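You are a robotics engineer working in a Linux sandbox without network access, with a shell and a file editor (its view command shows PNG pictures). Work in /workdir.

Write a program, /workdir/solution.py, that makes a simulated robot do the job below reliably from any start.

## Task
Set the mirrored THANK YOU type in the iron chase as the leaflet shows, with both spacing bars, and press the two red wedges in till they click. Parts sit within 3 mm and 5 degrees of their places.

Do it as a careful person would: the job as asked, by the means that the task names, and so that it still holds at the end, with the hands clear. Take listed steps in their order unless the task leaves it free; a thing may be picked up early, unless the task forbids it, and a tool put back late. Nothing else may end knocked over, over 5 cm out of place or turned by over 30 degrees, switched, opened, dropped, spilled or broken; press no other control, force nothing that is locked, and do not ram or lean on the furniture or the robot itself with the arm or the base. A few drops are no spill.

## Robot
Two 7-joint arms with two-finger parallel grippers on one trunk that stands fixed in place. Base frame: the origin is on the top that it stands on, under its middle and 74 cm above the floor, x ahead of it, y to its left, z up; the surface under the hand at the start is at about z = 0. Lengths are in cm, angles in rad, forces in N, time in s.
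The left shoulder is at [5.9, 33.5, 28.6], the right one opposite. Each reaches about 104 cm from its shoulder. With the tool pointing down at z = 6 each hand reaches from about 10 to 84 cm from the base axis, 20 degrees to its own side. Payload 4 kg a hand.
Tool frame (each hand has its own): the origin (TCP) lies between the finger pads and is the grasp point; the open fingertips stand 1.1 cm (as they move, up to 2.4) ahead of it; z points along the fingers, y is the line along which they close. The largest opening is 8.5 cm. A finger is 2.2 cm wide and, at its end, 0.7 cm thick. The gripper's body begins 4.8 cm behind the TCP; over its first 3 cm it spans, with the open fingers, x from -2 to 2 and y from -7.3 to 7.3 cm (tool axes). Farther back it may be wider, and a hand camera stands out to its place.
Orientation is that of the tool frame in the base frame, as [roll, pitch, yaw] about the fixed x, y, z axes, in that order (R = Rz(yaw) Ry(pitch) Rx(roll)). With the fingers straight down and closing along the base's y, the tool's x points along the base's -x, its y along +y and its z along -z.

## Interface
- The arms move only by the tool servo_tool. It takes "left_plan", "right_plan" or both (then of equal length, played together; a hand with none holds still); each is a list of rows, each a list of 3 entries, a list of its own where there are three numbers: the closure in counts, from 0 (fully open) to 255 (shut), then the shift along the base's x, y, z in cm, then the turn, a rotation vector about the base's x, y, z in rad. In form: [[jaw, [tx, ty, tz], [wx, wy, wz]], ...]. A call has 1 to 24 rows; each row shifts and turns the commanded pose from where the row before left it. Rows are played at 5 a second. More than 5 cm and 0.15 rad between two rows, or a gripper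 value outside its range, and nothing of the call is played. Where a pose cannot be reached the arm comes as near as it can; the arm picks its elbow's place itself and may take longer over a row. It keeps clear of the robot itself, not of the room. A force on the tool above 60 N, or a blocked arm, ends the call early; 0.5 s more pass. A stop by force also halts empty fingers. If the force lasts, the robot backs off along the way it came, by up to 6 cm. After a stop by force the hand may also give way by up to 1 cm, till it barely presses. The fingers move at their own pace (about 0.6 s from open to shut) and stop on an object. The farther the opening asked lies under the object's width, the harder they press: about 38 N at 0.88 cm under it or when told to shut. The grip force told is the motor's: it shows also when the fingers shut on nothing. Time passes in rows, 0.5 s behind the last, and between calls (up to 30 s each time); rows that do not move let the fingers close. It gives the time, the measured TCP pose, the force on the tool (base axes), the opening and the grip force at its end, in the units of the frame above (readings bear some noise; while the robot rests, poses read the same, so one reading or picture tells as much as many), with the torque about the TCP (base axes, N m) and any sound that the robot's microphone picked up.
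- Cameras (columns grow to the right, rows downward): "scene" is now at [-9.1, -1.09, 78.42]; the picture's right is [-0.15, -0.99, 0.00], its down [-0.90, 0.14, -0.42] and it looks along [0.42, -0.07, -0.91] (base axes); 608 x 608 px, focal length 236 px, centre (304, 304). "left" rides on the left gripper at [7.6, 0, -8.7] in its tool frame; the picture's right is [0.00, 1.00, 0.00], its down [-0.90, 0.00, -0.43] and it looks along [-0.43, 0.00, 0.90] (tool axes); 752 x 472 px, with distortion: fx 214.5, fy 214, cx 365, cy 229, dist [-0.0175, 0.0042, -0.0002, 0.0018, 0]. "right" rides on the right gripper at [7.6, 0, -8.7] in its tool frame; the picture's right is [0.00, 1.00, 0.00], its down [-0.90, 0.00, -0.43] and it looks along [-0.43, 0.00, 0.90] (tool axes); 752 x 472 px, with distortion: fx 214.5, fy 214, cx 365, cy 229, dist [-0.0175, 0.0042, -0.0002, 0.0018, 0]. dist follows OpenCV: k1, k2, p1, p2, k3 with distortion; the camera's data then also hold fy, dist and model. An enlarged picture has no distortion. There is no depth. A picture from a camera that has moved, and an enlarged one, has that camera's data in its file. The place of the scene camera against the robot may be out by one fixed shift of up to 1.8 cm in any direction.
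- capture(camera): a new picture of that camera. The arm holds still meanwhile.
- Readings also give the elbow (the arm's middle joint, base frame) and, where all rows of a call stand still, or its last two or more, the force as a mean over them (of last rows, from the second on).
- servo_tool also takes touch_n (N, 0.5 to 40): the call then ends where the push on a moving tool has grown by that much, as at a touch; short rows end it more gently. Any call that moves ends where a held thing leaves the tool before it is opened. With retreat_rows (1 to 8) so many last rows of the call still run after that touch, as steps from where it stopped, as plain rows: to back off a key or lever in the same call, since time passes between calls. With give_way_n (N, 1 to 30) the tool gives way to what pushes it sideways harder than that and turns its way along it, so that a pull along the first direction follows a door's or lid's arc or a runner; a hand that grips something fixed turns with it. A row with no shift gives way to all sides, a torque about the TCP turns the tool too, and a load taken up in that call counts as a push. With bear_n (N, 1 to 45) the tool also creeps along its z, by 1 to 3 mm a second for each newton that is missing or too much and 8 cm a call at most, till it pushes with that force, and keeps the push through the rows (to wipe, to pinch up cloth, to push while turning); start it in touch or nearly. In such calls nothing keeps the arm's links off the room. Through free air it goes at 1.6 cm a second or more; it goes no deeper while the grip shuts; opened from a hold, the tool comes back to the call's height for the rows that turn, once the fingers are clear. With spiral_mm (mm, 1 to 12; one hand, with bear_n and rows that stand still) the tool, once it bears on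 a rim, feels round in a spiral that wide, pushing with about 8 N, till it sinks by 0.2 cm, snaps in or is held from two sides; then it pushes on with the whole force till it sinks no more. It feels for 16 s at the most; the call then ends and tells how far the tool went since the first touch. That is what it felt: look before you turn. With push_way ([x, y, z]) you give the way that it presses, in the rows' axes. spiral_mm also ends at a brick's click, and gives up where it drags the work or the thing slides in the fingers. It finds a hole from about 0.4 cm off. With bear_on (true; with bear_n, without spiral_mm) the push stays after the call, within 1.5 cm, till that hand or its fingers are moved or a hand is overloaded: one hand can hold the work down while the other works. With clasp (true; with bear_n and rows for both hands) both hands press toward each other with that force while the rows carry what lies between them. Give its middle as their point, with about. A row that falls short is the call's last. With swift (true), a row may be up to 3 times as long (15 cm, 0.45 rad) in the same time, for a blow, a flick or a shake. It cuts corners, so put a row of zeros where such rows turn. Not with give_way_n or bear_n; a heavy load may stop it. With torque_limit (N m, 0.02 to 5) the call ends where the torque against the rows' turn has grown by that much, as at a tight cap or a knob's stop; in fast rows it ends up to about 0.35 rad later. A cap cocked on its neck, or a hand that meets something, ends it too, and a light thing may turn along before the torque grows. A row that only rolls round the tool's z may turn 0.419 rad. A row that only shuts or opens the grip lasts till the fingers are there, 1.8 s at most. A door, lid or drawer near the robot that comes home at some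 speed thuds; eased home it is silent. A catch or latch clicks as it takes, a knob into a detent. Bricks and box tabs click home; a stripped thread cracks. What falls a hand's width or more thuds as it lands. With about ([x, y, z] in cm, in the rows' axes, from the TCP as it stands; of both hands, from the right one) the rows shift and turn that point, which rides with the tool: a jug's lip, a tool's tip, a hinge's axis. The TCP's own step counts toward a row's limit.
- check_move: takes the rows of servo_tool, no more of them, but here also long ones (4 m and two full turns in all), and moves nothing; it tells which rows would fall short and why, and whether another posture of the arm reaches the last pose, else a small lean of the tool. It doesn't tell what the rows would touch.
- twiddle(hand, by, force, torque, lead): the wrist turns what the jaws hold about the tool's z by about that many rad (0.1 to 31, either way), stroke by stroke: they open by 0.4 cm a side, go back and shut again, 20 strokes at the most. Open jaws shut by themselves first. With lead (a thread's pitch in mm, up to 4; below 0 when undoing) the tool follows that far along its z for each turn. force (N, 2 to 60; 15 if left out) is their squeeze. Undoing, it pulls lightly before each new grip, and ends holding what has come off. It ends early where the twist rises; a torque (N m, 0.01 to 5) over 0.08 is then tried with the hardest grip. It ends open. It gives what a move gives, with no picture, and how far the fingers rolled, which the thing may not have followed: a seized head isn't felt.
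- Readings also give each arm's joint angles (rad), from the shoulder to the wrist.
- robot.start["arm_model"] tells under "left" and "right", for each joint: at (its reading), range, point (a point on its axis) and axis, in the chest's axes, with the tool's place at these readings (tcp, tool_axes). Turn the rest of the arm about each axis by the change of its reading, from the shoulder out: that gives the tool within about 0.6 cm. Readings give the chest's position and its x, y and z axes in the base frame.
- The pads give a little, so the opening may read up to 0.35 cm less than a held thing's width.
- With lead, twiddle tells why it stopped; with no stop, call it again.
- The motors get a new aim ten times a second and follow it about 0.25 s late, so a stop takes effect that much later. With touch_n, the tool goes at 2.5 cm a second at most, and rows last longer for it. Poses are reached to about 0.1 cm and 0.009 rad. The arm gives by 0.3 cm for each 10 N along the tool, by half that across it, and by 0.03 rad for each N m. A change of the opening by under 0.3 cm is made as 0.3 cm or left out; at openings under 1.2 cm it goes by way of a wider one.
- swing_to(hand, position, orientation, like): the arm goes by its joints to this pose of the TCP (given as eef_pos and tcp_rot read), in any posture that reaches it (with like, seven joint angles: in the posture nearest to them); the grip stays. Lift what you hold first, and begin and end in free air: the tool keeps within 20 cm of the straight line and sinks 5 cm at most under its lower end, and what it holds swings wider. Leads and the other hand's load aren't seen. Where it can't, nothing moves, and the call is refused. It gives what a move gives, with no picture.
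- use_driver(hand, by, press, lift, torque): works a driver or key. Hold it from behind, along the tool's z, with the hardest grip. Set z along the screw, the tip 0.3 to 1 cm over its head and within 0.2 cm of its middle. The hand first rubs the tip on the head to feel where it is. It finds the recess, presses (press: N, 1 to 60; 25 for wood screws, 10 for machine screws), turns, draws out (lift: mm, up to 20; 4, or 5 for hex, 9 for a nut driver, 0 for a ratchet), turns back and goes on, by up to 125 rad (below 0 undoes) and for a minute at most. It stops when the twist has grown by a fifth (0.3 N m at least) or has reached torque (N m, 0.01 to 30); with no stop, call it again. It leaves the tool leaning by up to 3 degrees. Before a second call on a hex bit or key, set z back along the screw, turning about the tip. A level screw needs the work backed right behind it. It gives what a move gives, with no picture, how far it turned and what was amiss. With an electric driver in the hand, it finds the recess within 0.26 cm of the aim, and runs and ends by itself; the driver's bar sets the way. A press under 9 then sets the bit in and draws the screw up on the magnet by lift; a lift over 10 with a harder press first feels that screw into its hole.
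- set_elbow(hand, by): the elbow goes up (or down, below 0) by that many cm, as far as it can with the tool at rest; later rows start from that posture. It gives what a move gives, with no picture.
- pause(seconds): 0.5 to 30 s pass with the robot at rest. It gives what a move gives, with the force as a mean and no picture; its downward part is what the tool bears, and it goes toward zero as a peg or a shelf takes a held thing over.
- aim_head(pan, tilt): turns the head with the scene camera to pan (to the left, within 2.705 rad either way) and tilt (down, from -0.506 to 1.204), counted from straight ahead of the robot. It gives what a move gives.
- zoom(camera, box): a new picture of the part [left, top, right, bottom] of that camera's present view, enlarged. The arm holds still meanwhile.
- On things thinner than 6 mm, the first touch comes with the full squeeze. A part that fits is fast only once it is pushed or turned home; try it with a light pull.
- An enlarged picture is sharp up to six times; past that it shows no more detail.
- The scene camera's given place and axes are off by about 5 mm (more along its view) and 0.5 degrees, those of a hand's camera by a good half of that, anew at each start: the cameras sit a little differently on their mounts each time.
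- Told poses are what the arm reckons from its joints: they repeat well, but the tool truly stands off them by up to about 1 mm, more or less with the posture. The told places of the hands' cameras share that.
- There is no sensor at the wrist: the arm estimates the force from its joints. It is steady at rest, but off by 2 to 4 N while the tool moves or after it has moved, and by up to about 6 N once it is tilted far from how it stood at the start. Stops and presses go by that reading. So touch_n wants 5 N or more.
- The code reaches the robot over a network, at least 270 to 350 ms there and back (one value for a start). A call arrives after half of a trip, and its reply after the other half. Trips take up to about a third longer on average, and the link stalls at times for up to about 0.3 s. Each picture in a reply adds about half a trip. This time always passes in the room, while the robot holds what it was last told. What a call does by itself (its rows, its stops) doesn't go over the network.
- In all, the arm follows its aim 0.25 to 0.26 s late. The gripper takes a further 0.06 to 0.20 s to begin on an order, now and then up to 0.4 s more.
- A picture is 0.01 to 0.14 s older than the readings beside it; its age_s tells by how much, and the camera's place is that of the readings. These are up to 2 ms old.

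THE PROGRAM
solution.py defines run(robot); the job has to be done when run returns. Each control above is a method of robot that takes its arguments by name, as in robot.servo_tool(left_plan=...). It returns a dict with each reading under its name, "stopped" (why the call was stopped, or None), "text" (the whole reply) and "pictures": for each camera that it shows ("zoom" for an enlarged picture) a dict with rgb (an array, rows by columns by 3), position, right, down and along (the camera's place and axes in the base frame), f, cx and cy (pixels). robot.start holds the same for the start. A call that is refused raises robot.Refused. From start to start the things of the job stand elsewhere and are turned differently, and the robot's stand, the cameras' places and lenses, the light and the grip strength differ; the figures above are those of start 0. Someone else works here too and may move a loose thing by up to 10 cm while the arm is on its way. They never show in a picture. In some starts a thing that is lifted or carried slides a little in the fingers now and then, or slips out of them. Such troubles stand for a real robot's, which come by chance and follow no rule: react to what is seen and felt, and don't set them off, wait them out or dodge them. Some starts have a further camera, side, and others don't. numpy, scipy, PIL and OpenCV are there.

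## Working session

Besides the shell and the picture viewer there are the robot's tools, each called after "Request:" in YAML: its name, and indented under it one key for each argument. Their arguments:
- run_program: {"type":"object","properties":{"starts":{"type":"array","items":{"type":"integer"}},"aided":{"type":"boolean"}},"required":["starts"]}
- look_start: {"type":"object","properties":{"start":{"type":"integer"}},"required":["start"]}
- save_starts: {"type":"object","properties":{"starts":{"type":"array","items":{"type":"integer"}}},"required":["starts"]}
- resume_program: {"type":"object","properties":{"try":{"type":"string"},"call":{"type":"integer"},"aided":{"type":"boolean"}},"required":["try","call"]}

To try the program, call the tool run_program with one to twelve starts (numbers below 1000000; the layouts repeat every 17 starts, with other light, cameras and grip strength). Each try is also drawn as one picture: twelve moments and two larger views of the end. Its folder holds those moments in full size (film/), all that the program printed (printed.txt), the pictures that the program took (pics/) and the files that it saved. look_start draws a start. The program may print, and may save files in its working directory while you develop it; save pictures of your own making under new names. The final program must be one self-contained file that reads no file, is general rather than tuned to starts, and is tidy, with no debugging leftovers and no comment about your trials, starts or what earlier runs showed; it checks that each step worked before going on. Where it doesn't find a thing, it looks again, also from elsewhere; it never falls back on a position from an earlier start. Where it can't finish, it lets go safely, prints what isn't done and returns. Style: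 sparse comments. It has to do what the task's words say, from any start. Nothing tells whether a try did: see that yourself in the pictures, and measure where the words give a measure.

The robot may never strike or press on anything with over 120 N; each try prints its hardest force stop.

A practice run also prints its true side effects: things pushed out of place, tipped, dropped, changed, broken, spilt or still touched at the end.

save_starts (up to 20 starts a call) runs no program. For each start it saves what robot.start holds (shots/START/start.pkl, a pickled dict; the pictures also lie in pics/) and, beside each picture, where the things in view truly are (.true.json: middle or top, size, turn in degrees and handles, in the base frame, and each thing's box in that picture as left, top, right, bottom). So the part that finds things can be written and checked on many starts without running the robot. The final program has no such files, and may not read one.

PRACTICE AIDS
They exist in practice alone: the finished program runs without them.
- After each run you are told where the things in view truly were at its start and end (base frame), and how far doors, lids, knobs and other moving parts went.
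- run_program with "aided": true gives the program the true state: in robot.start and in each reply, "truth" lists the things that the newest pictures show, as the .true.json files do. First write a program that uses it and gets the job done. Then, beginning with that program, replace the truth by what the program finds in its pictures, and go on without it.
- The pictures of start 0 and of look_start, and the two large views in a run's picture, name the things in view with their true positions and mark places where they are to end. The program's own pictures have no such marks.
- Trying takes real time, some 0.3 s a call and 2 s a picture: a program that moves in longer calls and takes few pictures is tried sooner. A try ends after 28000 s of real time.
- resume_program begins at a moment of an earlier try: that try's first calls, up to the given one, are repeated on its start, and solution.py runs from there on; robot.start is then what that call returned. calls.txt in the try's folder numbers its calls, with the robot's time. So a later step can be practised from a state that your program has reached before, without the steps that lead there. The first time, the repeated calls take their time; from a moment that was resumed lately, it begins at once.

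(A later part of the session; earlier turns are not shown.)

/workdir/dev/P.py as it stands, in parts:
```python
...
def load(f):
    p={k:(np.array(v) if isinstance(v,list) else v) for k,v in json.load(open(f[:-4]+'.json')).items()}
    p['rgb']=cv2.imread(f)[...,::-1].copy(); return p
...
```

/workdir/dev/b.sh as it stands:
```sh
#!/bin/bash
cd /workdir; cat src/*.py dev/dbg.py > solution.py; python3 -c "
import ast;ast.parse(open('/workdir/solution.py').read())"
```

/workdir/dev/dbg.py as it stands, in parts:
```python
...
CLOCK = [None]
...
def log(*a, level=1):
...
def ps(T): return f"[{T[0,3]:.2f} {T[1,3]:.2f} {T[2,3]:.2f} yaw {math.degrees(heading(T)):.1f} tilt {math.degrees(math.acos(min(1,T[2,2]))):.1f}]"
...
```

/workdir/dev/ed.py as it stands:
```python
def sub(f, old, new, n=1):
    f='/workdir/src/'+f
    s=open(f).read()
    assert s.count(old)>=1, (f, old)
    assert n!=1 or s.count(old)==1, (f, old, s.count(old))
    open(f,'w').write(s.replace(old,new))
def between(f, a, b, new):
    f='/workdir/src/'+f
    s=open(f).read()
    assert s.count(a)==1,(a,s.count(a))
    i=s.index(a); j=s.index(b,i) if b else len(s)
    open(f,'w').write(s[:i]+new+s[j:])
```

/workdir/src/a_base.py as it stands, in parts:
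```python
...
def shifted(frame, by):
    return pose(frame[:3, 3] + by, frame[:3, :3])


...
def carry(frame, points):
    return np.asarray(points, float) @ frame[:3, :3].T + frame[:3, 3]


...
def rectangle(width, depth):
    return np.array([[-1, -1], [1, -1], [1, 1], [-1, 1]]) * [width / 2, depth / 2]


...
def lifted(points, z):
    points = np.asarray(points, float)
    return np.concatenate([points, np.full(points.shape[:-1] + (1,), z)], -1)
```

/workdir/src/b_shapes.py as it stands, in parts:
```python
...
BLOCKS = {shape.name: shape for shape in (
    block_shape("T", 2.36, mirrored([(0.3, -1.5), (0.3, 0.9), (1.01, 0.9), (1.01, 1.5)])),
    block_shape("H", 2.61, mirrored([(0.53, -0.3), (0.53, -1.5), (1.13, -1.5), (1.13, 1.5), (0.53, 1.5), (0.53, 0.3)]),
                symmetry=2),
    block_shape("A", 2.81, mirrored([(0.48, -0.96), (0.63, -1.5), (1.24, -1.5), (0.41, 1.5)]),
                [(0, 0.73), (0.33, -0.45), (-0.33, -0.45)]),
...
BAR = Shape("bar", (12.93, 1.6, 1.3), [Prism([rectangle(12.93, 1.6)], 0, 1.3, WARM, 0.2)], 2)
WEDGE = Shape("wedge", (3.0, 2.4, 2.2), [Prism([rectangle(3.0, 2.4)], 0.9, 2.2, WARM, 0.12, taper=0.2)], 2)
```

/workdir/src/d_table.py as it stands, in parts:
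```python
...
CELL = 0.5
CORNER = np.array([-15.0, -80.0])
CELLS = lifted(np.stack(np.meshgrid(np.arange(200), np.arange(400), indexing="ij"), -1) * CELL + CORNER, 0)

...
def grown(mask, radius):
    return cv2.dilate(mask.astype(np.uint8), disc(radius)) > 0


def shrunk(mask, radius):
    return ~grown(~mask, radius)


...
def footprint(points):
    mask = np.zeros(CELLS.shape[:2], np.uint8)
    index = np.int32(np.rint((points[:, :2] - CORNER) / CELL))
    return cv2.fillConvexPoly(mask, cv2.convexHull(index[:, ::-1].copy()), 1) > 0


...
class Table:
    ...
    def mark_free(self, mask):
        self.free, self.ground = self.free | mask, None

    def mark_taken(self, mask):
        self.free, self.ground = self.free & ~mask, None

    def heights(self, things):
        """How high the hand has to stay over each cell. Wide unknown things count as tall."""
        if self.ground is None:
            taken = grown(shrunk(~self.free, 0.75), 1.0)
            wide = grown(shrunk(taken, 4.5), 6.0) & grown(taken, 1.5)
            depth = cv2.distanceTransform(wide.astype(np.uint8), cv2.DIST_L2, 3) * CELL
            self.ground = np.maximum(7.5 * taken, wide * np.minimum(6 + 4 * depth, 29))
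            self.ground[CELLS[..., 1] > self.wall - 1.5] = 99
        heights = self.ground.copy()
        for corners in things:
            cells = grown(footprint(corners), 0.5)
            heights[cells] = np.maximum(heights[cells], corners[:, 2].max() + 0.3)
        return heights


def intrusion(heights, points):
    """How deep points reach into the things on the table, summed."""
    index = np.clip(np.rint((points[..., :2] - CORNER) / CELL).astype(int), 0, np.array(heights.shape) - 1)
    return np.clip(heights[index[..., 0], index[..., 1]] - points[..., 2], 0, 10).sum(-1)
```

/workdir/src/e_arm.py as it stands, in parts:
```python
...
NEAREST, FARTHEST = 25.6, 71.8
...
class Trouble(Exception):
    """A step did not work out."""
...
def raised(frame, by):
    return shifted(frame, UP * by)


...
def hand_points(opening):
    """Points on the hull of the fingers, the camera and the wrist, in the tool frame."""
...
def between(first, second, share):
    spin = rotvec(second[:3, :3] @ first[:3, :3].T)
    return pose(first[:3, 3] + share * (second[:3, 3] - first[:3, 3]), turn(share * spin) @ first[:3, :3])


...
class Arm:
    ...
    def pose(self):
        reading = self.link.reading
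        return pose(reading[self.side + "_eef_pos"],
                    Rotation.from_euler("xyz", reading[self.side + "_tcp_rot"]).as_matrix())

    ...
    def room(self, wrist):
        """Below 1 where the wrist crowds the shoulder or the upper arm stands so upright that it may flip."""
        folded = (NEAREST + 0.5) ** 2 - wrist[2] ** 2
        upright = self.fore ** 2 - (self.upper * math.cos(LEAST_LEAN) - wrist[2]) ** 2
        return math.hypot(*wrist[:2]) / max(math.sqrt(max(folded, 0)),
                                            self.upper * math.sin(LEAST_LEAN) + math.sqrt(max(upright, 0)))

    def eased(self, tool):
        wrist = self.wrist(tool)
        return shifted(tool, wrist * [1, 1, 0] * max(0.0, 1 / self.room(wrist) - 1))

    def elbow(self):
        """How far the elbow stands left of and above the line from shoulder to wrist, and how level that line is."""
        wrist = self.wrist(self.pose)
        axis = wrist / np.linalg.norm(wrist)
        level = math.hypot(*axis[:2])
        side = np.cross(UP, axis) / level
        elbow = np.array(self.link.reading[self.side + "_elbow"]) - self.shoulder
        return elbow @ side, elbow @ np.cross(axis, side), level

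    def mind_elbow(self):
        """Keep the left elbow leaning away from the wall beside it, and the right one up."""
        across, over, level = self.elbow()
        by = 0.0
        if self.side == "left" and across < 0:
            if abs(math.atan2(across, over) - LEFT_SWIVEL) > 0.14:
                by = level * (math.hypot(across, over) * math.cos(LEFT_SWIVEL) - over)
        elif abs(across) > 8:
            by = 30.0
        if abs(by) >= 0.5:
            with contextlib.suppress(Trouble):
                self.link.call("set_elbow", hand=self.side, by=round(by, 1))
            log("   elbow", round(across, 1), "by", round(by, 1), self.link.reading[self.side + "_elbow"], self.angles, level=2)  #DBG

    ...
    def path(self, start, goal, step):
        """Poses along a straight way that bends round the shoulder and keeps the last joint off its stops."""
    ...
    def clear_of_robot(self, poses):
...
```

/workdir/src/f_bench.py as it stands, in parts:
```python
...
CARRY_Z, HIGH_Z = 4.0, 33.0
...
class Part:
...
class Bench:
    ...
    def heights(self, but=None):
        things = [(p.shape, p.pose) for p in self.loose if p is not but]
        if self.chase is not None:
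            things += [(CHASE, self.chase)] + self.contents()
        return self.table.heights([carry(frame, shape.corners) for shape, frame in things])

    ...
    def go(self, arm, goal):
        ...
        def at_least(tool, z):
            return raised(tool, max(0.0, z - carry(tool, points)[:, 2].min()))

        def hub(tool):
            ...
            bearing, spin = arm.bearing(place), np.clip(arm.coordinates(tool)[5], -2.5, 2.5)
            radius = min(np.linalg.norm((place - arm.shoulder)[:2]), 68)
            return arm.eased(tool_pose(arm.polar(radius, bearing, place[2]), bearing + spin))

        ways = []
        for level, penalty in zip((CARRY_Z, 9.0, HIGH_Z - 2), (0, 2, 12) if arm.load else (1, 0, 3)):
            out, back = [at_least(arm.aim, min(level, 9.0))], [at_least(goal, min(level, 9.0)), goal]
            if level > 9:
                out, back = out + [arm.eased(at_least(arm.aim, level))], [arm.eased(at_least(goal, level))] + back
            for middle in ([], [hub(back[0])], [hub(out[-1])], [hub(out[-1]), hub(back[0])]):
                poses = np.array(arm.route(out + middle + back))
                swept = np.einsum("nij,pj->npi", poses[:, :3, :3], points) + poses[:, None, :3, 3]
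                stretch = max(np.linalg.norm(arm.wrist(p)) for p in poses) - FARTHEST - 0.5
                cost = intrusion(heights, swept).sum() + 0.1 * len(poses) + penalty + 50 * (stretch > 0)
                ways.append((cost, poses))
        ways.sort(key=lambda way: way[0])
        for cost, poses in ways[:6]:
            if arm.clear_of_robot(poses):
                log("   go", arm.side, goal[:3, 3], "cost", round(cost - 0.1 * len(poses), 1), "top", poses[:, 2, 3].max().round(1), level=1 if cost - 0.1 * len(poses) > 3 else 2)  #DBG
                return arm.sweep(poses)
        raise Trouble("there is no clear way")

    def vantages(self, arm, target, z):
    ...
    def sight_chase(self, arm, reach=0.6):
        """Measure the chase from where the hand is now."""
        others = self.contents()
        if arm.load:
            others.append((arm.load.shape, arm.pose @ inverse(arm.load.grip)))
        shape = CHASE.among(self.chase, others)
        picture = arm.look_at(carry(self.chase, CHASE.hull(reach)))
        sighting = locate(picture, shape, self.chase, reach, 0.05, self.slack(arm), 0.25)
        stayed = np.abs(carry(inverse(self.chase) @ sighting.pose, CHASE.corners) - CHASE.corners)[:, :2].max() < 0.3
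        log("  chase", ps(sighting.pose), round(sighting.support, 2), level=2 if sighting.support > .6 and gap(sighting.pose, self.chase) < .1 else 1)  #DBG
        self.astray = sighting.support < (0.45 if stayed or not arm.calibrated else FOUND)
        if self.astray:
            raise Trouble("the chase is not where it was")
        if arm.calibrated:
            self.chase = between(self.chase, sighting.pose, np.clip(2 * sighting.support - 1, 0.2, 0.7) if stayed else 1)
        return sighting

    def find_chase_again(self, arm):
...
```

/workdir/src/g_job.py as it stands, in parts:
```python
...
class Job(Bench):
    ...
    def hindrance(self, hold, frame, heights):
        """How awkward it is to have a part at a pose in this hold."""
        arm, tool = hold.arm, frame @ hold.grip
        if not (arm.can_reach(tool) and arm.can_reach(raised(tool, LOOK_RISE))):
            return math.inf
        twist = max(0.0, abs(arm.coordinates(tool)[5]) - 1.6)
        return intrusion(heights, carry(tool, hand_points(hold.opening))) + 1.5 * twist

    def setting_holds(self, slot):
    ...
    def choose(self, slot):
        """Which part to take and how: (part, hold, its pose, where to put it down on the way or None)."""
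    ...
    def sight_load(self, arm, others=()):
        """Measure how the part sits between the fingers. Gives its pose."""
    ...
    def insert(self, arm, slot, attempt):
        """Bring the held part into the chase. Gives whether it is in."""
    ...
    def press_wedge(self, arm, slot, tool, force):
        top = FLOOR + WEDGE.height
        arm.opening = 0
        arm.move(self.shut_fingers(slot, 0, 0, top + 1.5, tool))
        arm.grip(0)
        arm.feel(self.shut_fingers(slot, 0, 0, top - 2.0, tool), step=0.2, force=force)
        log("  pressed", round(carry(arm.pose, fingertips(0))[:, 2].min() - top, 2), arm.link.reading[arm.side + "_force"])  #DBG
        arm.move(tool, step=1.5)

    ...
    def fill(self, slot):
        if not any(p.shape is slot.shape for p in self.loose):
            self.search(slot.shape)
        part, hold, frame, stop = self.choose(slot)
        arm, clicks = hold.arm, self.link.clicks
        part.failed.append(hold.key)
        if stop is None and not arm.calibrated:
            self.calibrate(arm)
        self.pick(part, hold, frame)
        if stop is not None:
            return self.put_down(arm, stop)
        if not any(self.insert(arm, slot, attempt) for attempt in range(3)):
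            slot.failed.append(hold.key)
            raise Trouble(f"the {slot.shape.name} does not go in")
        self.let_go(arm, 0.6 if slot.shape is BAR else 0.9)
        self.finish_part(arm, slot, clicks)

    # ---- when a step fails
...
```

```bash
cd /workdir/dev && head -c 2500 g13.py; echo ------; head -c 1500 g12.py; ls ../shots/5/pics; head -c 700 ../shots/5/pics/*scene.true.json
```

```text
from P import *
ims=[]
for n in (0,34,1,15,35,30,23):
    st=pickle.load(open(f'shots/{n}/start.pkl','rb'))
    for side in ('left','right'):
        tr=json.load(open(glob.glob(f'shots/{n}/pics/*{side}.true.json')[0]))['things']
        p=Picture(st['pictures'][side])
        for t in tr:
            if 'wedge' not in t['name']: continue
            fr=pose([*t['centre'][:2],0],yaw=math.radians(t['yaw']))
            px=p.project(fr[:3,3])
            if np.linalg.norm(px-p.centre)>170 or (px[1]>230 and abs(px[0]-365)<150): continue
            s=locate(p,WEDGE,fr,1.0,slack=ROUGH)
            if s.support>.6 and redness(s)<.6:
                u,v=np.int32(px); im=cv2.resize(p.rgb[v-20:v+20,u-20:u+20,::-1].astype(np.uint8),None,fx=5,fy=5)
                cv2.putText(im,f'{n} {redness(s):.2f} {s.support:.2f}',(2,14),0,.5,(255,0,0)); ims.append(im); print(n,side,px)
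mont(ims,4,'t.png')
------
from P import *
# redness of true parts in the start pictures
res={}
for n in range(37):
    st=pickle.load(open(f'shots/{n}/start.pkl','rb'))
    for side in ('left','right'):
        tr=json.load(open(glob.glob(f'shots/{n}/pics/*{side}.true.json')[0]))['things']
        p=Picture(st['pictures'][side])
        for t in tr:
            sh=BAR if 'bar' in t['name'] else WEDGE if 'wedge' in t['name'] else BLOCKS['H'] if 'block' in t['name'] else None
            if sh is None: continue
            fr=pose([*t['centre'][:2],0],yaw=math.radians(t['yaw']))
            px=p.project(fr[:3,3])
            if np.linalg.norm(px-p.centre)>170 or (px[1]>230 and abs(px[0]-365)<150): continue
            s=locate(p,sh,fr,1.0,slack=ROUGH) if sh.name!='H' else Sighting(sh,fr,1,p,None)
            if s.support>.6: res.setdefault(sh.name,[]).append((round(redness(s),2),n))
for k,v in res.items(): v.sort(); print(k,len(v),v[:8],v[-8:])
000_left.json
000_left.png
000_left.true.json
000_right.json
000_right.png
000_right.true.json
000_scene.json
000_scene.png
000_scene.true.json
{"time_s": 0.0, "things": [{"name": "iron chase", "centre": [16.4, -18.2, 0.9], "size": [16.8, 16.2, 1.8], "yaw": 88.0, "tilt": 0, "foot_top_z": [0.0, 1.8], "box": [339, 323, 409, 385]}, {"name": "letter t block", "centre": [40.8, -30.8, 1.2], "size": [2.4, 3.4, 2.3], "yaw": 62.0, "tilt": 0, "foot_top_z": [0.0, 2.3], "box": [400, 265, 413, 280]}, {"name": "letter h block", "centre": [41.6, -5.9, 1.2], "size": [2.6, 3.4, 2.3], "yaw": 165.0, "tilt": 0, "foot_top_z": [0.0, 2.3], "box": [316, 264, 329, 277]}, {"name": "letter a block", "centre": [32.7, -17.4, 1.2], "size": [2.8, 3.4, 2.3], "yaw": 175.0, "tilt": 0, "foot_top_z": [0.0, 2.3], "box": [357, 290, 371, 303]}, {"name": "letter n block",
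```

View /workdir/runs/015_start8/map.png

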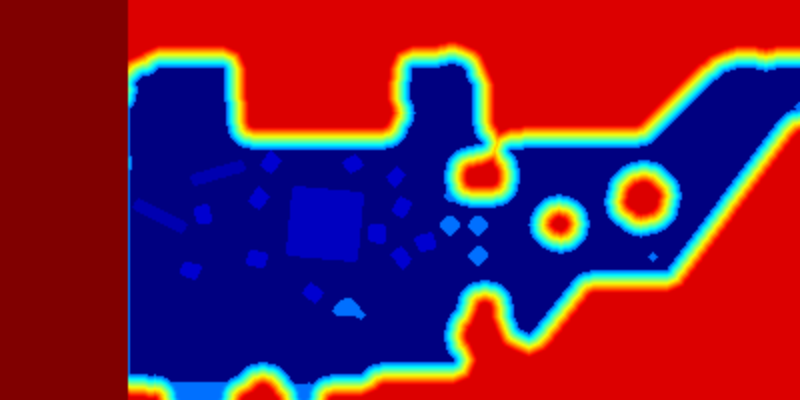

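```bash
cd /workdir && python3 - <<'E'
import sys; sys.path.insert(0,'/workdir/dev')
from ed import *
f='d_table.py'
sub(f,'''CELLS = lifted(''','''POSTS = np.array([[6, 33, 7.0], [6, -33, 7.0], [0, 0, 4.6]])  # the arms' bases and the head's pole: x, y, berth
CELLS = lifted(''')
sub(f,'''            taken = grown(shrunk(~self.free, 0.75), 1.0)
''','''            taken = grown(shrunk(~self.free & (CELLS[..., 0] > 0), 0.75), 1.0)
''')
between(f,"def intrusion(",None,'''def intrusion(heights, points):
    """How deep points reach into the things on the table and the robot's own posts."""
    index = np.clip(np.rint((points[..., :2] - CORNER) / CELL).astype(int), 0, np.array(heights.shape) - 1)
    crowding = (POSTS[:, 2] - np.linalg.norm(points[..., None, :2] - POSTS[:, :2], axis=-1)).max(-1)
    crowding = np.maximum(crowding * (points[..., 2] < 42), 0).max(-1)
    return np.clip(heights[index[..., 0], index[..., 1]] - points[..., 2], 0, 10).sum(-1) + 8 * crowding ** 2 + 3 * crowding
''')
f='e_arm.py'
between(f,"    def eased(self","    def elbow(self",'''    def eased(self, tool):
        """The pose moved toward or away from the shoulder's axis till the arm has neither to crowd nor to strain."""
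        wrist = self.wrist(tool)
        most = math.sqrt(max((FARTHEST - 0.5) ** 2 - wrist[2] ** 2, 1)) / math.hypot(*wrist[:2])
        return shifted(tool, wrist * [1, 1, 0] * (min(max(1.0, 1 / self.room(wrist)), most) - 1))

''')
f='f_bench.py'
sub(f,'''            return raised(tool, max(0.0, z - carry(tool, points)[:, 2].min()))
''','''            rise = max(0.0, z - carry(tool, points)[:, 2].min())
            return arm.eased(raised(tool, rise)) if rise > 0 and z > CARRY_Z else raised(tool, rise)
''')
sub(f,'''                out, back = out + [arm.eased(at_least(arm.aim, level))], [arm.eased(at_least(goal, level))] + back
''','''                out, back = out + [at_least(arm.aim, level)], [at_least(goal, level)] + back
''')
sub(f,'''        for cost, poses in ways[:6]:
            if arm.clear_of_robot(poses):
''','''        for cost, poses in ways[:6]:
            if cost < ways[0][0] + 15 and arm.clear_of_robot(poses):
                swept = np.einsum("nij,pj->npi", poses[:, :3, :3], points) + poses[:, None, :3, 3]  #DBG
                each = intrusion(heights, swept[:, :, None]); worst = np.unravel_index(each.argmax(), each.shape)  #DBG
                if each.max() > 0.5: log("   worst", round(each.max(), 1), "row", worst[0], "of", len(poses), points[worst[1]], "at", swept[worst])  #DBG
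''')
f='g_job.py'
sub(f,'''        return intrusion(heights, carry(tool, hand_points(hold.opening))) + 1.5 * twist
''','''        strain = max(0.0, np.linalg.norm(arm.wrist(tool)) - 68)
        return intrusion(heights, carry(tool, hand_points(hold.opening))) + 1.5 * twist + 0.5 * strain
''')
sub(f,'''        with contextlib.suppress(Trouble):
            self.sight_load(arm)
''','''        if arm.calibrated:
            with contextlib.suppress(Trouble):
                self.sight_load(arm)
''')
sub(f,'''        if not any(self.insert(arm, slot, attempt) for attempt in range(3)):
            slot.failed.append(hold.key)
            raise Trouble(f"the {slot.shape.name} does not go in")
''','''        slot.failed.append(hold.key)
        if not any(self.insert(arm, slot, attempt) for attempt in range(3)):
            raise Trouble(f"the {slot.shape.name} does not go in")
        slot.failed.pop()
''')
sub(f,"top - 2.0, tool)","top - 3.0, tool)")
E
cat > dev/g16.py <<'E'
from P import *
import types
class Refused(Exception): pass
def job_for(n):
    st=pickle.load(open(f'/workdir/shots/{n}/start.pkl','rb'))
    j=Job(types.SimpleNamespace(start=st,Refused=Refused)); CLOCK[0]=None
    th={}
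    for m in (n,n+17,n+34):
        for f in glob.glob(f'/workdir/shots/{m}/pics/*.true.json'):
            for t in json.load(open(f))['things']: th[(t['name'],round(t['centre'][0]),round(t['centre'][1]))]=t
    left=st['left_eef_pos'][1]>40
    j.table.mark_free((CELLS[...,0]>-9)&(CELLS[...,0]<70)&(CELLS[...,1]>-70)&(CELLS[...,1]<(87 if left else 43)))
    for t in th.values():
        fr=pose([*t['centre'][:2],0],yaw=math.radians(t['yaw'])); nm=t['name']
        if nm=='iron chase': j.chase=fr
        elif nm=='spacing bar': j.loose.append(Part(BAR,fr,1))
        elif nm=='red wedge': j.loose.append(Part(WEDGE,fr,1))
        elif nm.endswith(' block') and nm.split()[-2].upper() in [k.upper() for k in BLOCKS]:
            k=nm.split()[-2]; j.loose.append(Part(BLOCKS[k if len(k)>1 else k.upper()],fr,1))
        else: j.table.mark_taken(footprint(carry(fr,lifted(rectangle(*t['size'][:2]),0))))
    return j
if __name__=='__main__':
  LEVEL=0
  for n in map(int,sys.argv[1:]):
    j=job_for(n); out=[]
    for s in j.slots:
        for _ in range(3):
            try: part,hold,frame,stop=j.choose(s)
            except Exception as e: out.append(f'{s.shape.name}:{e!r}'); break
            h=j.heights(part); c=j.hindrance(hold,frame,h)
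            if stop is None:
                c2=j.hindrance(hold,j.chase@s.pose,j.table.heights([]))
                out.append(f"{s.shape.name[:2]}:{hold.key[0][0].upper()}{hold.tilt or ''}"+(f'[{c:.0f},{c2:.0f}]' if max(c,c2)>1.5 else '')); j.loose.remove(part); s.done=True; hold.arm.calibrated=True; break
            out.append(f"({hold.key[0][0].upper()}{hold.tilt or ''}"+(f'[{c:.0f}]' if c>1.5 else '')+')'); part.pose=stop
    print(n,ps(j.chase)[:-9],' '.join(out),flush=True)
E
cd dev; sed -i 's/^  LEVEL=0/  import P; P.LEVEL=0/' g16.py; (time python3 g16.py 0 1 2 3 4 5 6 7 8) > /tmp/a.txt 2>&1 & cd /workdir/dev; python3 g16.py 9 10 11 12 13 14 15 16 > /tmp/b.txt 2>&1; wait; cat /tmp/a.txt /tmp/b.txt
```

```text
0 [33.90 -4.00 0.00 yaw 180.0  K:R N:R A:L H:L T:L ba:L he:L U:R O:R-0.15 Y:L st:R ba:L we:L we:L
1 [31.50 -2.80 0.00 yaw -92.0  K:L N:L A:L H:L T:L-0.3 ba:L he:L[2,0] U:L O:L Y:L st:L ba:L-0.3 we:L we:L0.15
2 [33.10 53.30 0.00 yaw -92.0  K:L N:L A:L H:L T:L ba:L (L-0.3) he:L U:L O:L0.15 (R) Y:L st:L (L-0.6[88]) ba:L we:L we:L-0.15
3 [31.10 56.40 0.00 yaw -90.0  (L-0.6[27]) K:L N:L A:L H:L T:L ba:L he:L U:L O:L-0.45[68,0] Y:L-0.15 st:L ba:L-0.15[98,0] we:L we:L-0.3
4 [33.20 -4.50 0.00 yaw -90.0  K:R N:L A:L H:R T:L ba:L he:L U:R O:L Y:L st:R ba:L we:L we:R-0.15
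5 [16.40 -18.20 0.00 yaw 88.0  (R) K:L-0.45[0,2] N:L0.3[0,5] A:L0.15 H:L T:L0.15 ba:L he:L-0.15[0,2] U:L O:L Y:L st:L ba:L we:L we:L
6 [30.80 25.90 0.00 yaw -78.0  K:L-0.15 N:L[4,0] A:L-0.15 H:L T:L ba:L he:L-0.15 U:L-0.15 O:R0.15 Y:R0.3 st:L ba:L-0.15[3,0] we:R we:R
7 [33.60 51.30 0.00 yaw -99.0  (L-0.6[60]) K:L (L-0.15[2]) N:L A:L H:L T:L ba:L he:L U:L O:L (R0.15) Y:L st:L ba:L-0.45[221,0] we:L we:L-0.3
8 [29.00 38.60 0.00 yaw -95.0  K:L N:L A:L-0.3 (L-0.6) H:L T:L ba:L he:L U:L-0.3 O:L-0.15 Y:R0.15 st:L-0.3 (L0.3[20]) ba:L-0.3 we:L-0.15 we:L-0.3

real	0m6.385s
user	0m5.712s
sys	0m0.257s
9 [33.50 47.10 0.00 yaw -96.0  K:L-0.3 N:L A:L-0.15 H:L-0.15 T:L ba:L he:L U:L O:L Y:L st:L ba:L we:L-0.15 (R-0.15) we:L
10 [39.50 -2.00 0.00 yaw -12.0  K:L N:R A:R H:L0.15 T:L[0,2] ba:L he:L-0.15 U:L O:L Y:L st:R0.15 ba:R we:L we:L
11 [32.80 62.50 0.00 yaw -94.0  K:L-0.3 N:L A:L (L-0.6[22]) H:L T:L-0.15 ba:L he:L-0.15 U:L-0.15 O:L-0.45[61,0] Y:L st:L (L-0.75[96]) ba:L we:L we:L-0.3
12 [34.00 -3.20 0.00 yaw -95.0  K:R N:R A:R-0.15 H:R T:R ba:R he:R U:R O:R (R-0.3) Y:R st:L ba:L we:L we:L
13 [33.50 3.20 0.00 yaw -97.0  K:L N:L-0.15 A:L (L0.75[17]) H:L T:L ba:L he:L U:L O:R Y:L st:R (R-0.6[55]) ba:L we:L we:L
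14 [28.20 45.50 0.00 yaw -90.0  (L-0.6) K:L N:L-0.15 (R-0.15[3]) A:L H:L T:L-0.3 ba:L he:L U:L (L-0.45) O:L Y:L-0.15 st:L-0.15 ba:L-0.15 we:L-0.15 we:R0.3
15 [29.60 -1.50 0.00 yaw -97.0  K:L N:L-0.15 A:L H:L T:L ba:R he:L U:L O:L Y:L (R-0.75[17]) st:L ba:R we:L we:L
16 [19.10 -6.60 0.00 yaw -9.0  K:R N:R-0.15 A:R H:R T:R-0.15 ba:R he:R U:L O:L Y:L st:L ba:L we:L we:L
```

```bash
cd /workdir && dev/b.sh
```

```text
(no output)
```

Request:
run_program:
  starts: [5,7,10,11]

```text
start 5: the program ran to its end; ended at 864 s after 545 calls; force stops 0; side effects: none; picture: runs/017_start5/film.png
truly, at the start (base frame, cm): iron chase middle [16.4, -18.2, 0.9], turned 88.0 degrees; letter t block middle [40.8, -30.8, 1.2], turned 62.0 degrees; letter h block middle [41.6, -5.9, 1.2], turned 165.0 degrees; letter a block middle [32.7, -17.4, 1.2], turned 175.0 degrees; letter n block middle [24.8, 2.1, 1.2], turned -8.0 degrees; letter k block middle [14.1, 13.7, 1.2], turned 69.0 degrees; star block middle [46.9, 3.4, 1.2], turned 134.0 degrees; letter y block middle [24.9, -5.7, 1.2], turned 115.0 degrees; letter o block middle [40.0, 5.1, 1.2], turned -131.0 degrees; letter u block middle [44.6, -18.0, 1.2], turned 133.0 degrees; heart block middle [27.8, 29.8, 1.2], turned -147.0 degrees; spacing bar middle [29.1, 15.0, 0.7], turned -152.0 degrees; spacing bar middle [44.9, 19.2, 0.7], turned 69.0 degrees; red wedge middle [23.2, -31.5, 1.1], turned -118.0 degrees; red wedge middle [39.0, -22.1, 1.1], turned 142.0 degrees; stamp handle middle [42.0, -39.0, 3.8], turned 90.0 degrees
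truly, at the end (base frame, cm): iron chase middle [16.4, -18.2, 0.9], turned 88.0 degrees; letter t block middle [11.9, -12.8, 2.0], turned 88.0 degrees; letter h block middle [11.8, -15.3, 2.0], turned 88.0 degrees; letter a block middle [11.8, -18.0, 2.0], turned 88.0 degrees; letter n block middle [11.7, -20.8, 2.0], turned 88.0 degrees; letter k block middle [11.6, -23.4, 2.0], turned 88.0 degrees; star block middle [16.9, -13.1, 2.0], turned 88.0 degrees; letter y block middle [16.8, -15.7, 2.0], turned 88.0 degrees; letter o block middle [16.8, -18.4, 2.0], turned 88.0 degrees; letter u block middle [16.7, -20.9, 2.0], turned 88.0 degrees; heart block middle [16.6, -23.4, 2.0], turned 88.0 degrees; spacing bar middle [14.3, -18.1, 1.5], turned 88.0 degrees; spacing bar middle [19.3, -18.3, 1.5], turned -92.0 degrees; red wedge middle [21.5, -14.9, 1.9], turned -92.0 degrees; red wedge middle [21.3, -21.8, 1.9], turned 89.0 degrees; stamp handle middle [42.0, -50.0, 3.8], turned 90.0 degrees
The type is set and both wedges have clicked.
 863.4  END []

start 7: the program ran to its end; ended at 759 s after 487 calls; force stops 1, the hardest at 66 N; side effects: none; picture: runs/017_start7/film.png
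truly, at the start (base frame, cm): iron chase middle [33.6, 51.3, 0.9], turned -99.0 degrees; letter t block middle [19.2, 60.1, 1.2], turned 116.0 degrees; letter h block middle [48.6, 46.6, 1.2], turned 152.0 degrees; letter a block middle [47.2, 57.2, 1.2], turned 65.0 degrees; letter n block middle [37.1, 80.5, 1.2], turned 172.0 degrees; letter k block middle [54.7, 84.6, 1.2], turned 17.0 degrees; star block middle [46.0, 71.6, 1.2], turned 15.0 degrees; letter y block middle [22.4, 34.3, 1.2], turned -44.0 degrees; letter o block middle [39.7, 65.1, 1.2], turned -151.0 degrees; letter u block middle [41.7, 31.4, 1.2], turned -38.0 degrees; heart block middle [30.6, 66.6, 1.2], turned -118.0 degrees; spacing bar middle [18.4, 92.4, 0.7], turned 109.0 degrees; spacing bar middle [6.0, 66.2, 0.7], turned 162.0 degrees; red wedge middle [31.9, 37.3, 1.1], turned 54.0 degrees; red wedge middle [18.8, 44.4, 1.1], turned -144.0 degrees; stamp handle middle [42.0, 10.0, 3.8], turned 90.0 degrees
truly, at the end (base frame, cm): iron chase middle [33.6, 51.3, 0.9], turned -99.0 degrees; letter t block middle [37.4, 45.5, 2.0], turned -99.0 degrees; letter h block middle [37.8, 47.9, 2.0], turned 81.0 degrees; letter a block middle [38.2, 50.6, 2.0], turned -99.0 degrees; letter n block middle [38.6, 53.3, 2.0], turned -99.0 degrees; letter k block middle [39.0, 55.9, 2.0], turned -99.0 degrees; star block middle [32.5, 46.3, 2.0], turned -99.0 degrees; letter y block middle [32.9, 48.9, 2.0], turned -99.0 degrees; letter o block middle [33.3, 51.5, 2.0], turned -99.0 degrees; letter u block middle [33.6, 54.1, 2.0], turned -99.0 degrees; heart block middle [34.0, 56.5, 2.0], turned -99.0 degrees; spacing bar middle [35.7, 51.0, 1.5], turned 81.0 degrees; spacing bar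 middle [30.8, 51.8, 1.5], turned 81.0 degrees; red wedge middle [29.2, 55.5, 1.9], turned 82.0 degrees; red wedge middle [28.1, 48.6, 1.9], turned -99.0 degrees; label feeder middle [43.1, -60.5, 3.8], turned -90.0 degrees
The type is set and both wedges have clicked.
 758.9  END []

start 10: the program ran to its end; ended at 858 s after 535 calls; force stops 0; side effects: none; picture: runs/017_start10/film.png
truly, at the start (base frame, cm): iron chase middle [39.5, -2.0, 0.9], turned -12.0 degrees; letter t block middle [15.7, 5.7, 1.2], turned 95.0 degrees; letter h block middle [37.7, 17.9, 1.2], turned -78.0 degrees; letter a block middle [44.7, -26.1, 1.2], turned -75.0 degrees; letter n block middle [4.3, 15.7, 1.2], turned -70.0 degrees; letter k block middle [37.5, 12.8, 1.2], turned -100.0 degrees; star block middle [8.7, 5.1, 1.2], turned -36.0 degrees; letter y block middle [23.1, 7.5, 1.2], turned -83.0 degrees; letter o block middle [23.3, -3.7, 1.2], turned -124.0 degrees; letter u block middle [23.0, -27.5, 1.2], turned 129.0 degrees; heart block middle [47.7, -15.1, 1.2], turned -165.0 degrees; spacing bar middle [24.1, 33.9, 0.7], turned -5.0 degrees; spacing bar middle [52.5, 17.0, 0.7], turned 32.0 degrees; red wedge middle [9.3, -9.1, 1.1], turned -8.0 degrees; red wedge middle [41.9, -20.9, 1.1], turned 103.0 degrees; stamp handle middle [48.0, -39.0, 3.8], turned 90.0 degrees
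truly, at the end (base frame, cm): iron chase middle [39.5, -2.0, 0.9], turned -12.0 degrees; letter t block middle [45.6, 1.4, 2.0], turned -12.0 degrees; letter h block middle [43.2, 2.0, 2.0], turned -12.0 degrees; letter a block middle [40.5, 2.5, 2.0], turned -12.0 degrees; letter n block middle [37.8, 3.1, 2.0], turned 168.0 degrees; letter k block middle [35.3, 3.6, 2.0], turned -12.0 degrees; star block middle [44.5, -3.4, 2.0], turned -12.0 degrees; letter y block middle [41.9, -2.9, 2.0], turned -12.0 degrees; letter o block middle [39.3, -2.3, 2.0], turned 168.0 degrees; letter u block middle [36.8, -1.8, 2.0], turned -12.0 degrees; heart block middle [34.3, -1.3, 2.0], turned -12.0 degrees; spacing bar middle [40.0, 0.1, 1.5], turned -12.0 degrees; spacing bar middle [38.9, -4.8, 1.5], turned -12.0 degrees; red wedge middle [41.9, -7.6, 1.9], turned -12.0 degrees; red wedge middle [35.0, -6.2, 1.9], turned 169.0 degrees; stamp handle middle [42.0, -50.0, 3.8], turned 90.0 degrees
The type is set and both wedges have clicked.
 857.8  END []

start 11: the program ran to its end; ended at 647 s after 411 calls; force stops 0; side effects: none; picture: runs/017_start11/film.png
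truly, at the start (base frame, cm): iron chase middle [32.8, 62.5, 0.9], turned -94.0 degrees; letter t block middle [18.6, 52.3, 1.2], turned -71.0 degrees; letter h block middle [55.2, 83.1, 1.2], turned 68.0 degrees; letter a block middle [33.9, 34.8, 1.2], turned 100.0 degrees; letter n block middle [13.7, 76.3, 1.2], turned -150.0 degrees; letter k block middle [12.5, 51.4, 1.2], turned -99.0 degrees; star block middle [48.6, 70.8, 1.2], turned 106.0 degrees; letter y block middle [47.8, 36.7, 1.2], turned 143.0 degrees; letter o block middle [29.5, 83.7, 1.2], turned -49.0 degrees; letter u block middle [27.6, 40.8, 1.2], turned -120.0 degrees; heart block middle [24.5, 48.9, 1.2], turned -95.0 degrees; spacing bar middle [12.8, 83.2, 0.7], turned 172.0 degrees; spacing bar middle [31.7, 77.1, 0.7], turned -8.0 degrees; red wedge middle [18.2, 45.1, 1.1], turned 36.0 degrees; red wedge middle [33.8, 41.3, 1.1], turned 163.0 degrees; stamp handle middle [42.0, 10.0, 3.8], turned 90.0 degrees
truly, at the end (base frame, cm): iron chase middle [32.8, 62.5, 0.9], turned -94.0 degrees; letter t block middle [37.1, 56.9, 2.0], turned -94.0 degrees; letter h block middle [37.2, 59.4, 2.0], turned 86.0 degrees; letter a block middle [37.4, 62.1, 2.0], turned -94.0 degrees; letter n block middle [37.6, 64.9, 2.0], turned -94.0 degrees; letter k block middle [37.8, 67.4, 2.0], turned -94.0 degrees; star block middle [32.1, 57.3, 2.0], turned -94.0 degrees; letter y block middle [32.3, 60.0, 2.0], turned -94.0 degrees; letter o block middle [32.4, 62.7, 2.0], turned -94.0 degrees; letter u block middle [32.6, 65.2, 2.0], turned -94.0 degrees; heart block middle [32.8, 67.7, 2.0], turned -94.0 degrees; spacing bar middle [34.9, 62.3, 1.5], turned 86.0 degrees; spacing bar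 middle [29.9, 62.6, 1.5], turned 86.0 degrees; red wedge middle [27.5, 59.3, 1.9], turned 86.0 degrees; red wedge middle [28.0, 66.3, 1.9], turned 86.0 degrees; label feeder middle [43.1, -60.5, 3.8], turned -90.0 degrees
The type is set and both wedges have clicked.
 646.5  END []
```

```bash
cd /workdir; cat > dev/tr.sh <<'E'
#!/bin/bash
# troubles only
for r in "$@"; do echo "== $r"; grep -v -E "^ *[0-9]+ +[0-9.]+~" $r/log.txt | grep -E "TROUBLE|check:|worst|  go |ELBOW|HEARD|pressed|miss|gone|leg|stop:|via|again|END" | grep -v "changed by as much" | sed 's/would fall short//' | cut -c1-175; done
E
chmod +x dev/tr.sh; dev/tr.sh runs/017_start*; tail -3 runs/017_start7/printed.txt | cut -c1-200
```

```text
== runs/017_start10
 131 209.4     stop: stopped in row 10 (right hand): the held thing left the tool; the commanded pose is now the measured one [-0.1, 0.6, -0.5]
 131 209.4  TROUBLE stopped in row 10 (right hand): the held thing left the tool; the commanded pose is now the measured one
 243 386.5     miss [0.47 0.49 3.02] [ 1.3   1.14  0.01  0.67 -0.01  1.33 -1.37]
 333 528.6     stop: stopped in row 7 (left hand): the held thing left the tool; the commanded pose is now the measured one [0.1, -1.5, 1.2]
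 333 528.6  TROUBLE stopped in row 7 (left hand): the held thing left the tool; the commanded pose is now the measured one
 402 642.2     worst 1.0 row 0 of 17 [ 2. -6. -5.] at [4.32 0.8  9.74]
 402 642.2     go right [45.53 -4.1   7.98] cost 3.8 top 8.0
 430 687.9     worst 0.7 row 0 of 20 [-6.46 -0.8   3.15] at [46.62 14.12  0.93]
 430 687.9     go left [38.97 -6.13  7.15] cost 3.3 top 12.2
 483 774.8    leg [ 0.   -0.07  0.92] at [ 0.27 -0.03  1.53] [0.9, 0.7, -0.2]
 483 774.8  TROUBLE caught
 500 800.2    HEARD heard: snap
 501 803.0    pressed -0.02 [-3.4, -1.8, 3.5]
 527 845.7    HEARD heard: snap
 527 845.7    pressed -0.03 [-2.3, 0.7, 1.5]
 535 857.8  END []
== runs/017_start11
 139 221.8     miss [0.09 1.   1.66] [-0.65  1.23  0.66  0.53 -0.61  1.48 -0.23]
 301 471.4     worst 3.5 row 0 of 34 [ 2. -6. -5.] at [54.75 71.4  10.1 ]
 301 471.4     go left [31.59 56.2   7.93] cost 6.7 top 12.9
 374 586.5    HEARD heard: snap
 375 589.1    pressed -0.05 [1.4, -1.1, 4.9]
 402 632.0    HEARD heard: snap
 403 634.5    pressed -0.06 [0.0, -1.9, 6.5]
 411 646.5  END []
== runs/017_start5
  59  84.6  PLAN K ('right', 0, 0.0) cost 13.4 [13.89 13.81 0.00 yaw 68.8 tilt 0.0] via [17.00 -2.00 0.00 yaw 0.0 tilt 0.0]
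 164 267.4     go right [ 39.82 -56.16  42.  ] cost 3.0 top 42.0
 166 275.6     miss [0.38 1.65 0.7 ] [0.56 0.24 0.71 1.38 0.02 1.55 0.24]
 170 283.9    gone None
 170 283.9  TROUBLE the A is not where it was
 243 396.9    leg [-0.22 -0.4   0.92] at [-0.09 -0.42  1.4 ] [1.0, 2.7, 0.2]
 243 396.9  TROUBLE caught
 252 408.9    leg [-0.3  -0.4   0.92] at [-0.03 -0.4   1.49] [0.7, 3.3, 1.4]
 252 408.9  TROUBLE caught
 261 421.2    leg [-0.38 -0.4   0.92] at [-0.   -0.45  1.5 ] [-0.6, 1.6, 0.5]
 261 421.2  TROUBLE caught
 262 423.0  TROUBLE the T does not go in
 264 425.7     miss [ 0.93  2.64 -0.66] [ 1.36  0.5   0.16  2.13 -0.06  0.65  0.38]
 268 432.2     miss [0.5  2.48 0.31] [ 1.38  0.48  0.18  2.13 -0.07  0.67  0.39]
 270 435.1     miss [-0.23  1.56 -0.07] [ 1.14  0.23  0.46  1.99 -0.03  1.01  0.31]
 352 559.5     worst 2.2 row 0 of 12 [  2.4    4.16 -31.  ] at [ 12.19 -30.64  41.52]
 510 810.4    HEARD heard: snap
 510 810.4    pressed -0.02 [-1.7, 3.5, 3.0]
 536 849.6    HEARD heard: snap
 536 849.6    pressed -0.02 [-1.4, 2.4, 4.9]
 544 860.8     miss [ 0.45 -1.07 -1.  ] [ 1.47  0.3   1.    1.72 -0.26  1.27  0.3 ]
 545 863.4  END []
== runs/017_start7
  34  52.0  PLAN K ('left', 1, 0.15) cost 18.2 [54.56 84.50 0.00 yaw 16.8 tilt 0.0] via [37.00 72.00 0.00 yaw -90.0 tilt 0.0]
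  35  52.0     worst 2.2 row 22 of 23 [ 9.5 -3.  -7.5] at [49.35 91.36 16.62]
  35  52.0     go left [54.61 84.31  7.79] cost 5.2 top 33.0
  44  69.2     worst 5.8 row 0 of 26 [ 9.5 -3.  -7.5] at [49.55 91.54 13.07]
  44  69.2     go left [36.81 72.    7.29] cost 13.4 top 12.3
 300 464.5  PLAN Y ('right', 0, 0.15) cost 4.6 [22.36 34.32 0.00 yaw -44.2 tilt 0.0] via [35.00 30.00 0.00 yaw 180.0 tilt 0.0]
 331 524.4     stop: stopped in row 5 (left hand): the held thing left the tool; the commanded pose is now the measured one [-0.9, -0.2, -2.3]
 331 524.4  TROUBLE stopped in row 5 (left hand): the held thing left the tool; the commanded pose is now the measured one
 447 696.8    HEARD heard: snap
 448 699.2    pressed -0.03 [0.0, -3.3, 6.5]
 476 742.4    HEARD heard: snap
 477 744.5     stop: stopped in row 7 (left hand): the force on the tool passed its limit at 66 N (the readings are from after the  [-0.9, -0.8, 7.3]
 477 744.5    pressed -0.02 [-0.9, -0.8, 7.3]
 487 758.9  END []
The type is set and both wedges have clicked.
 758.9  END []
```

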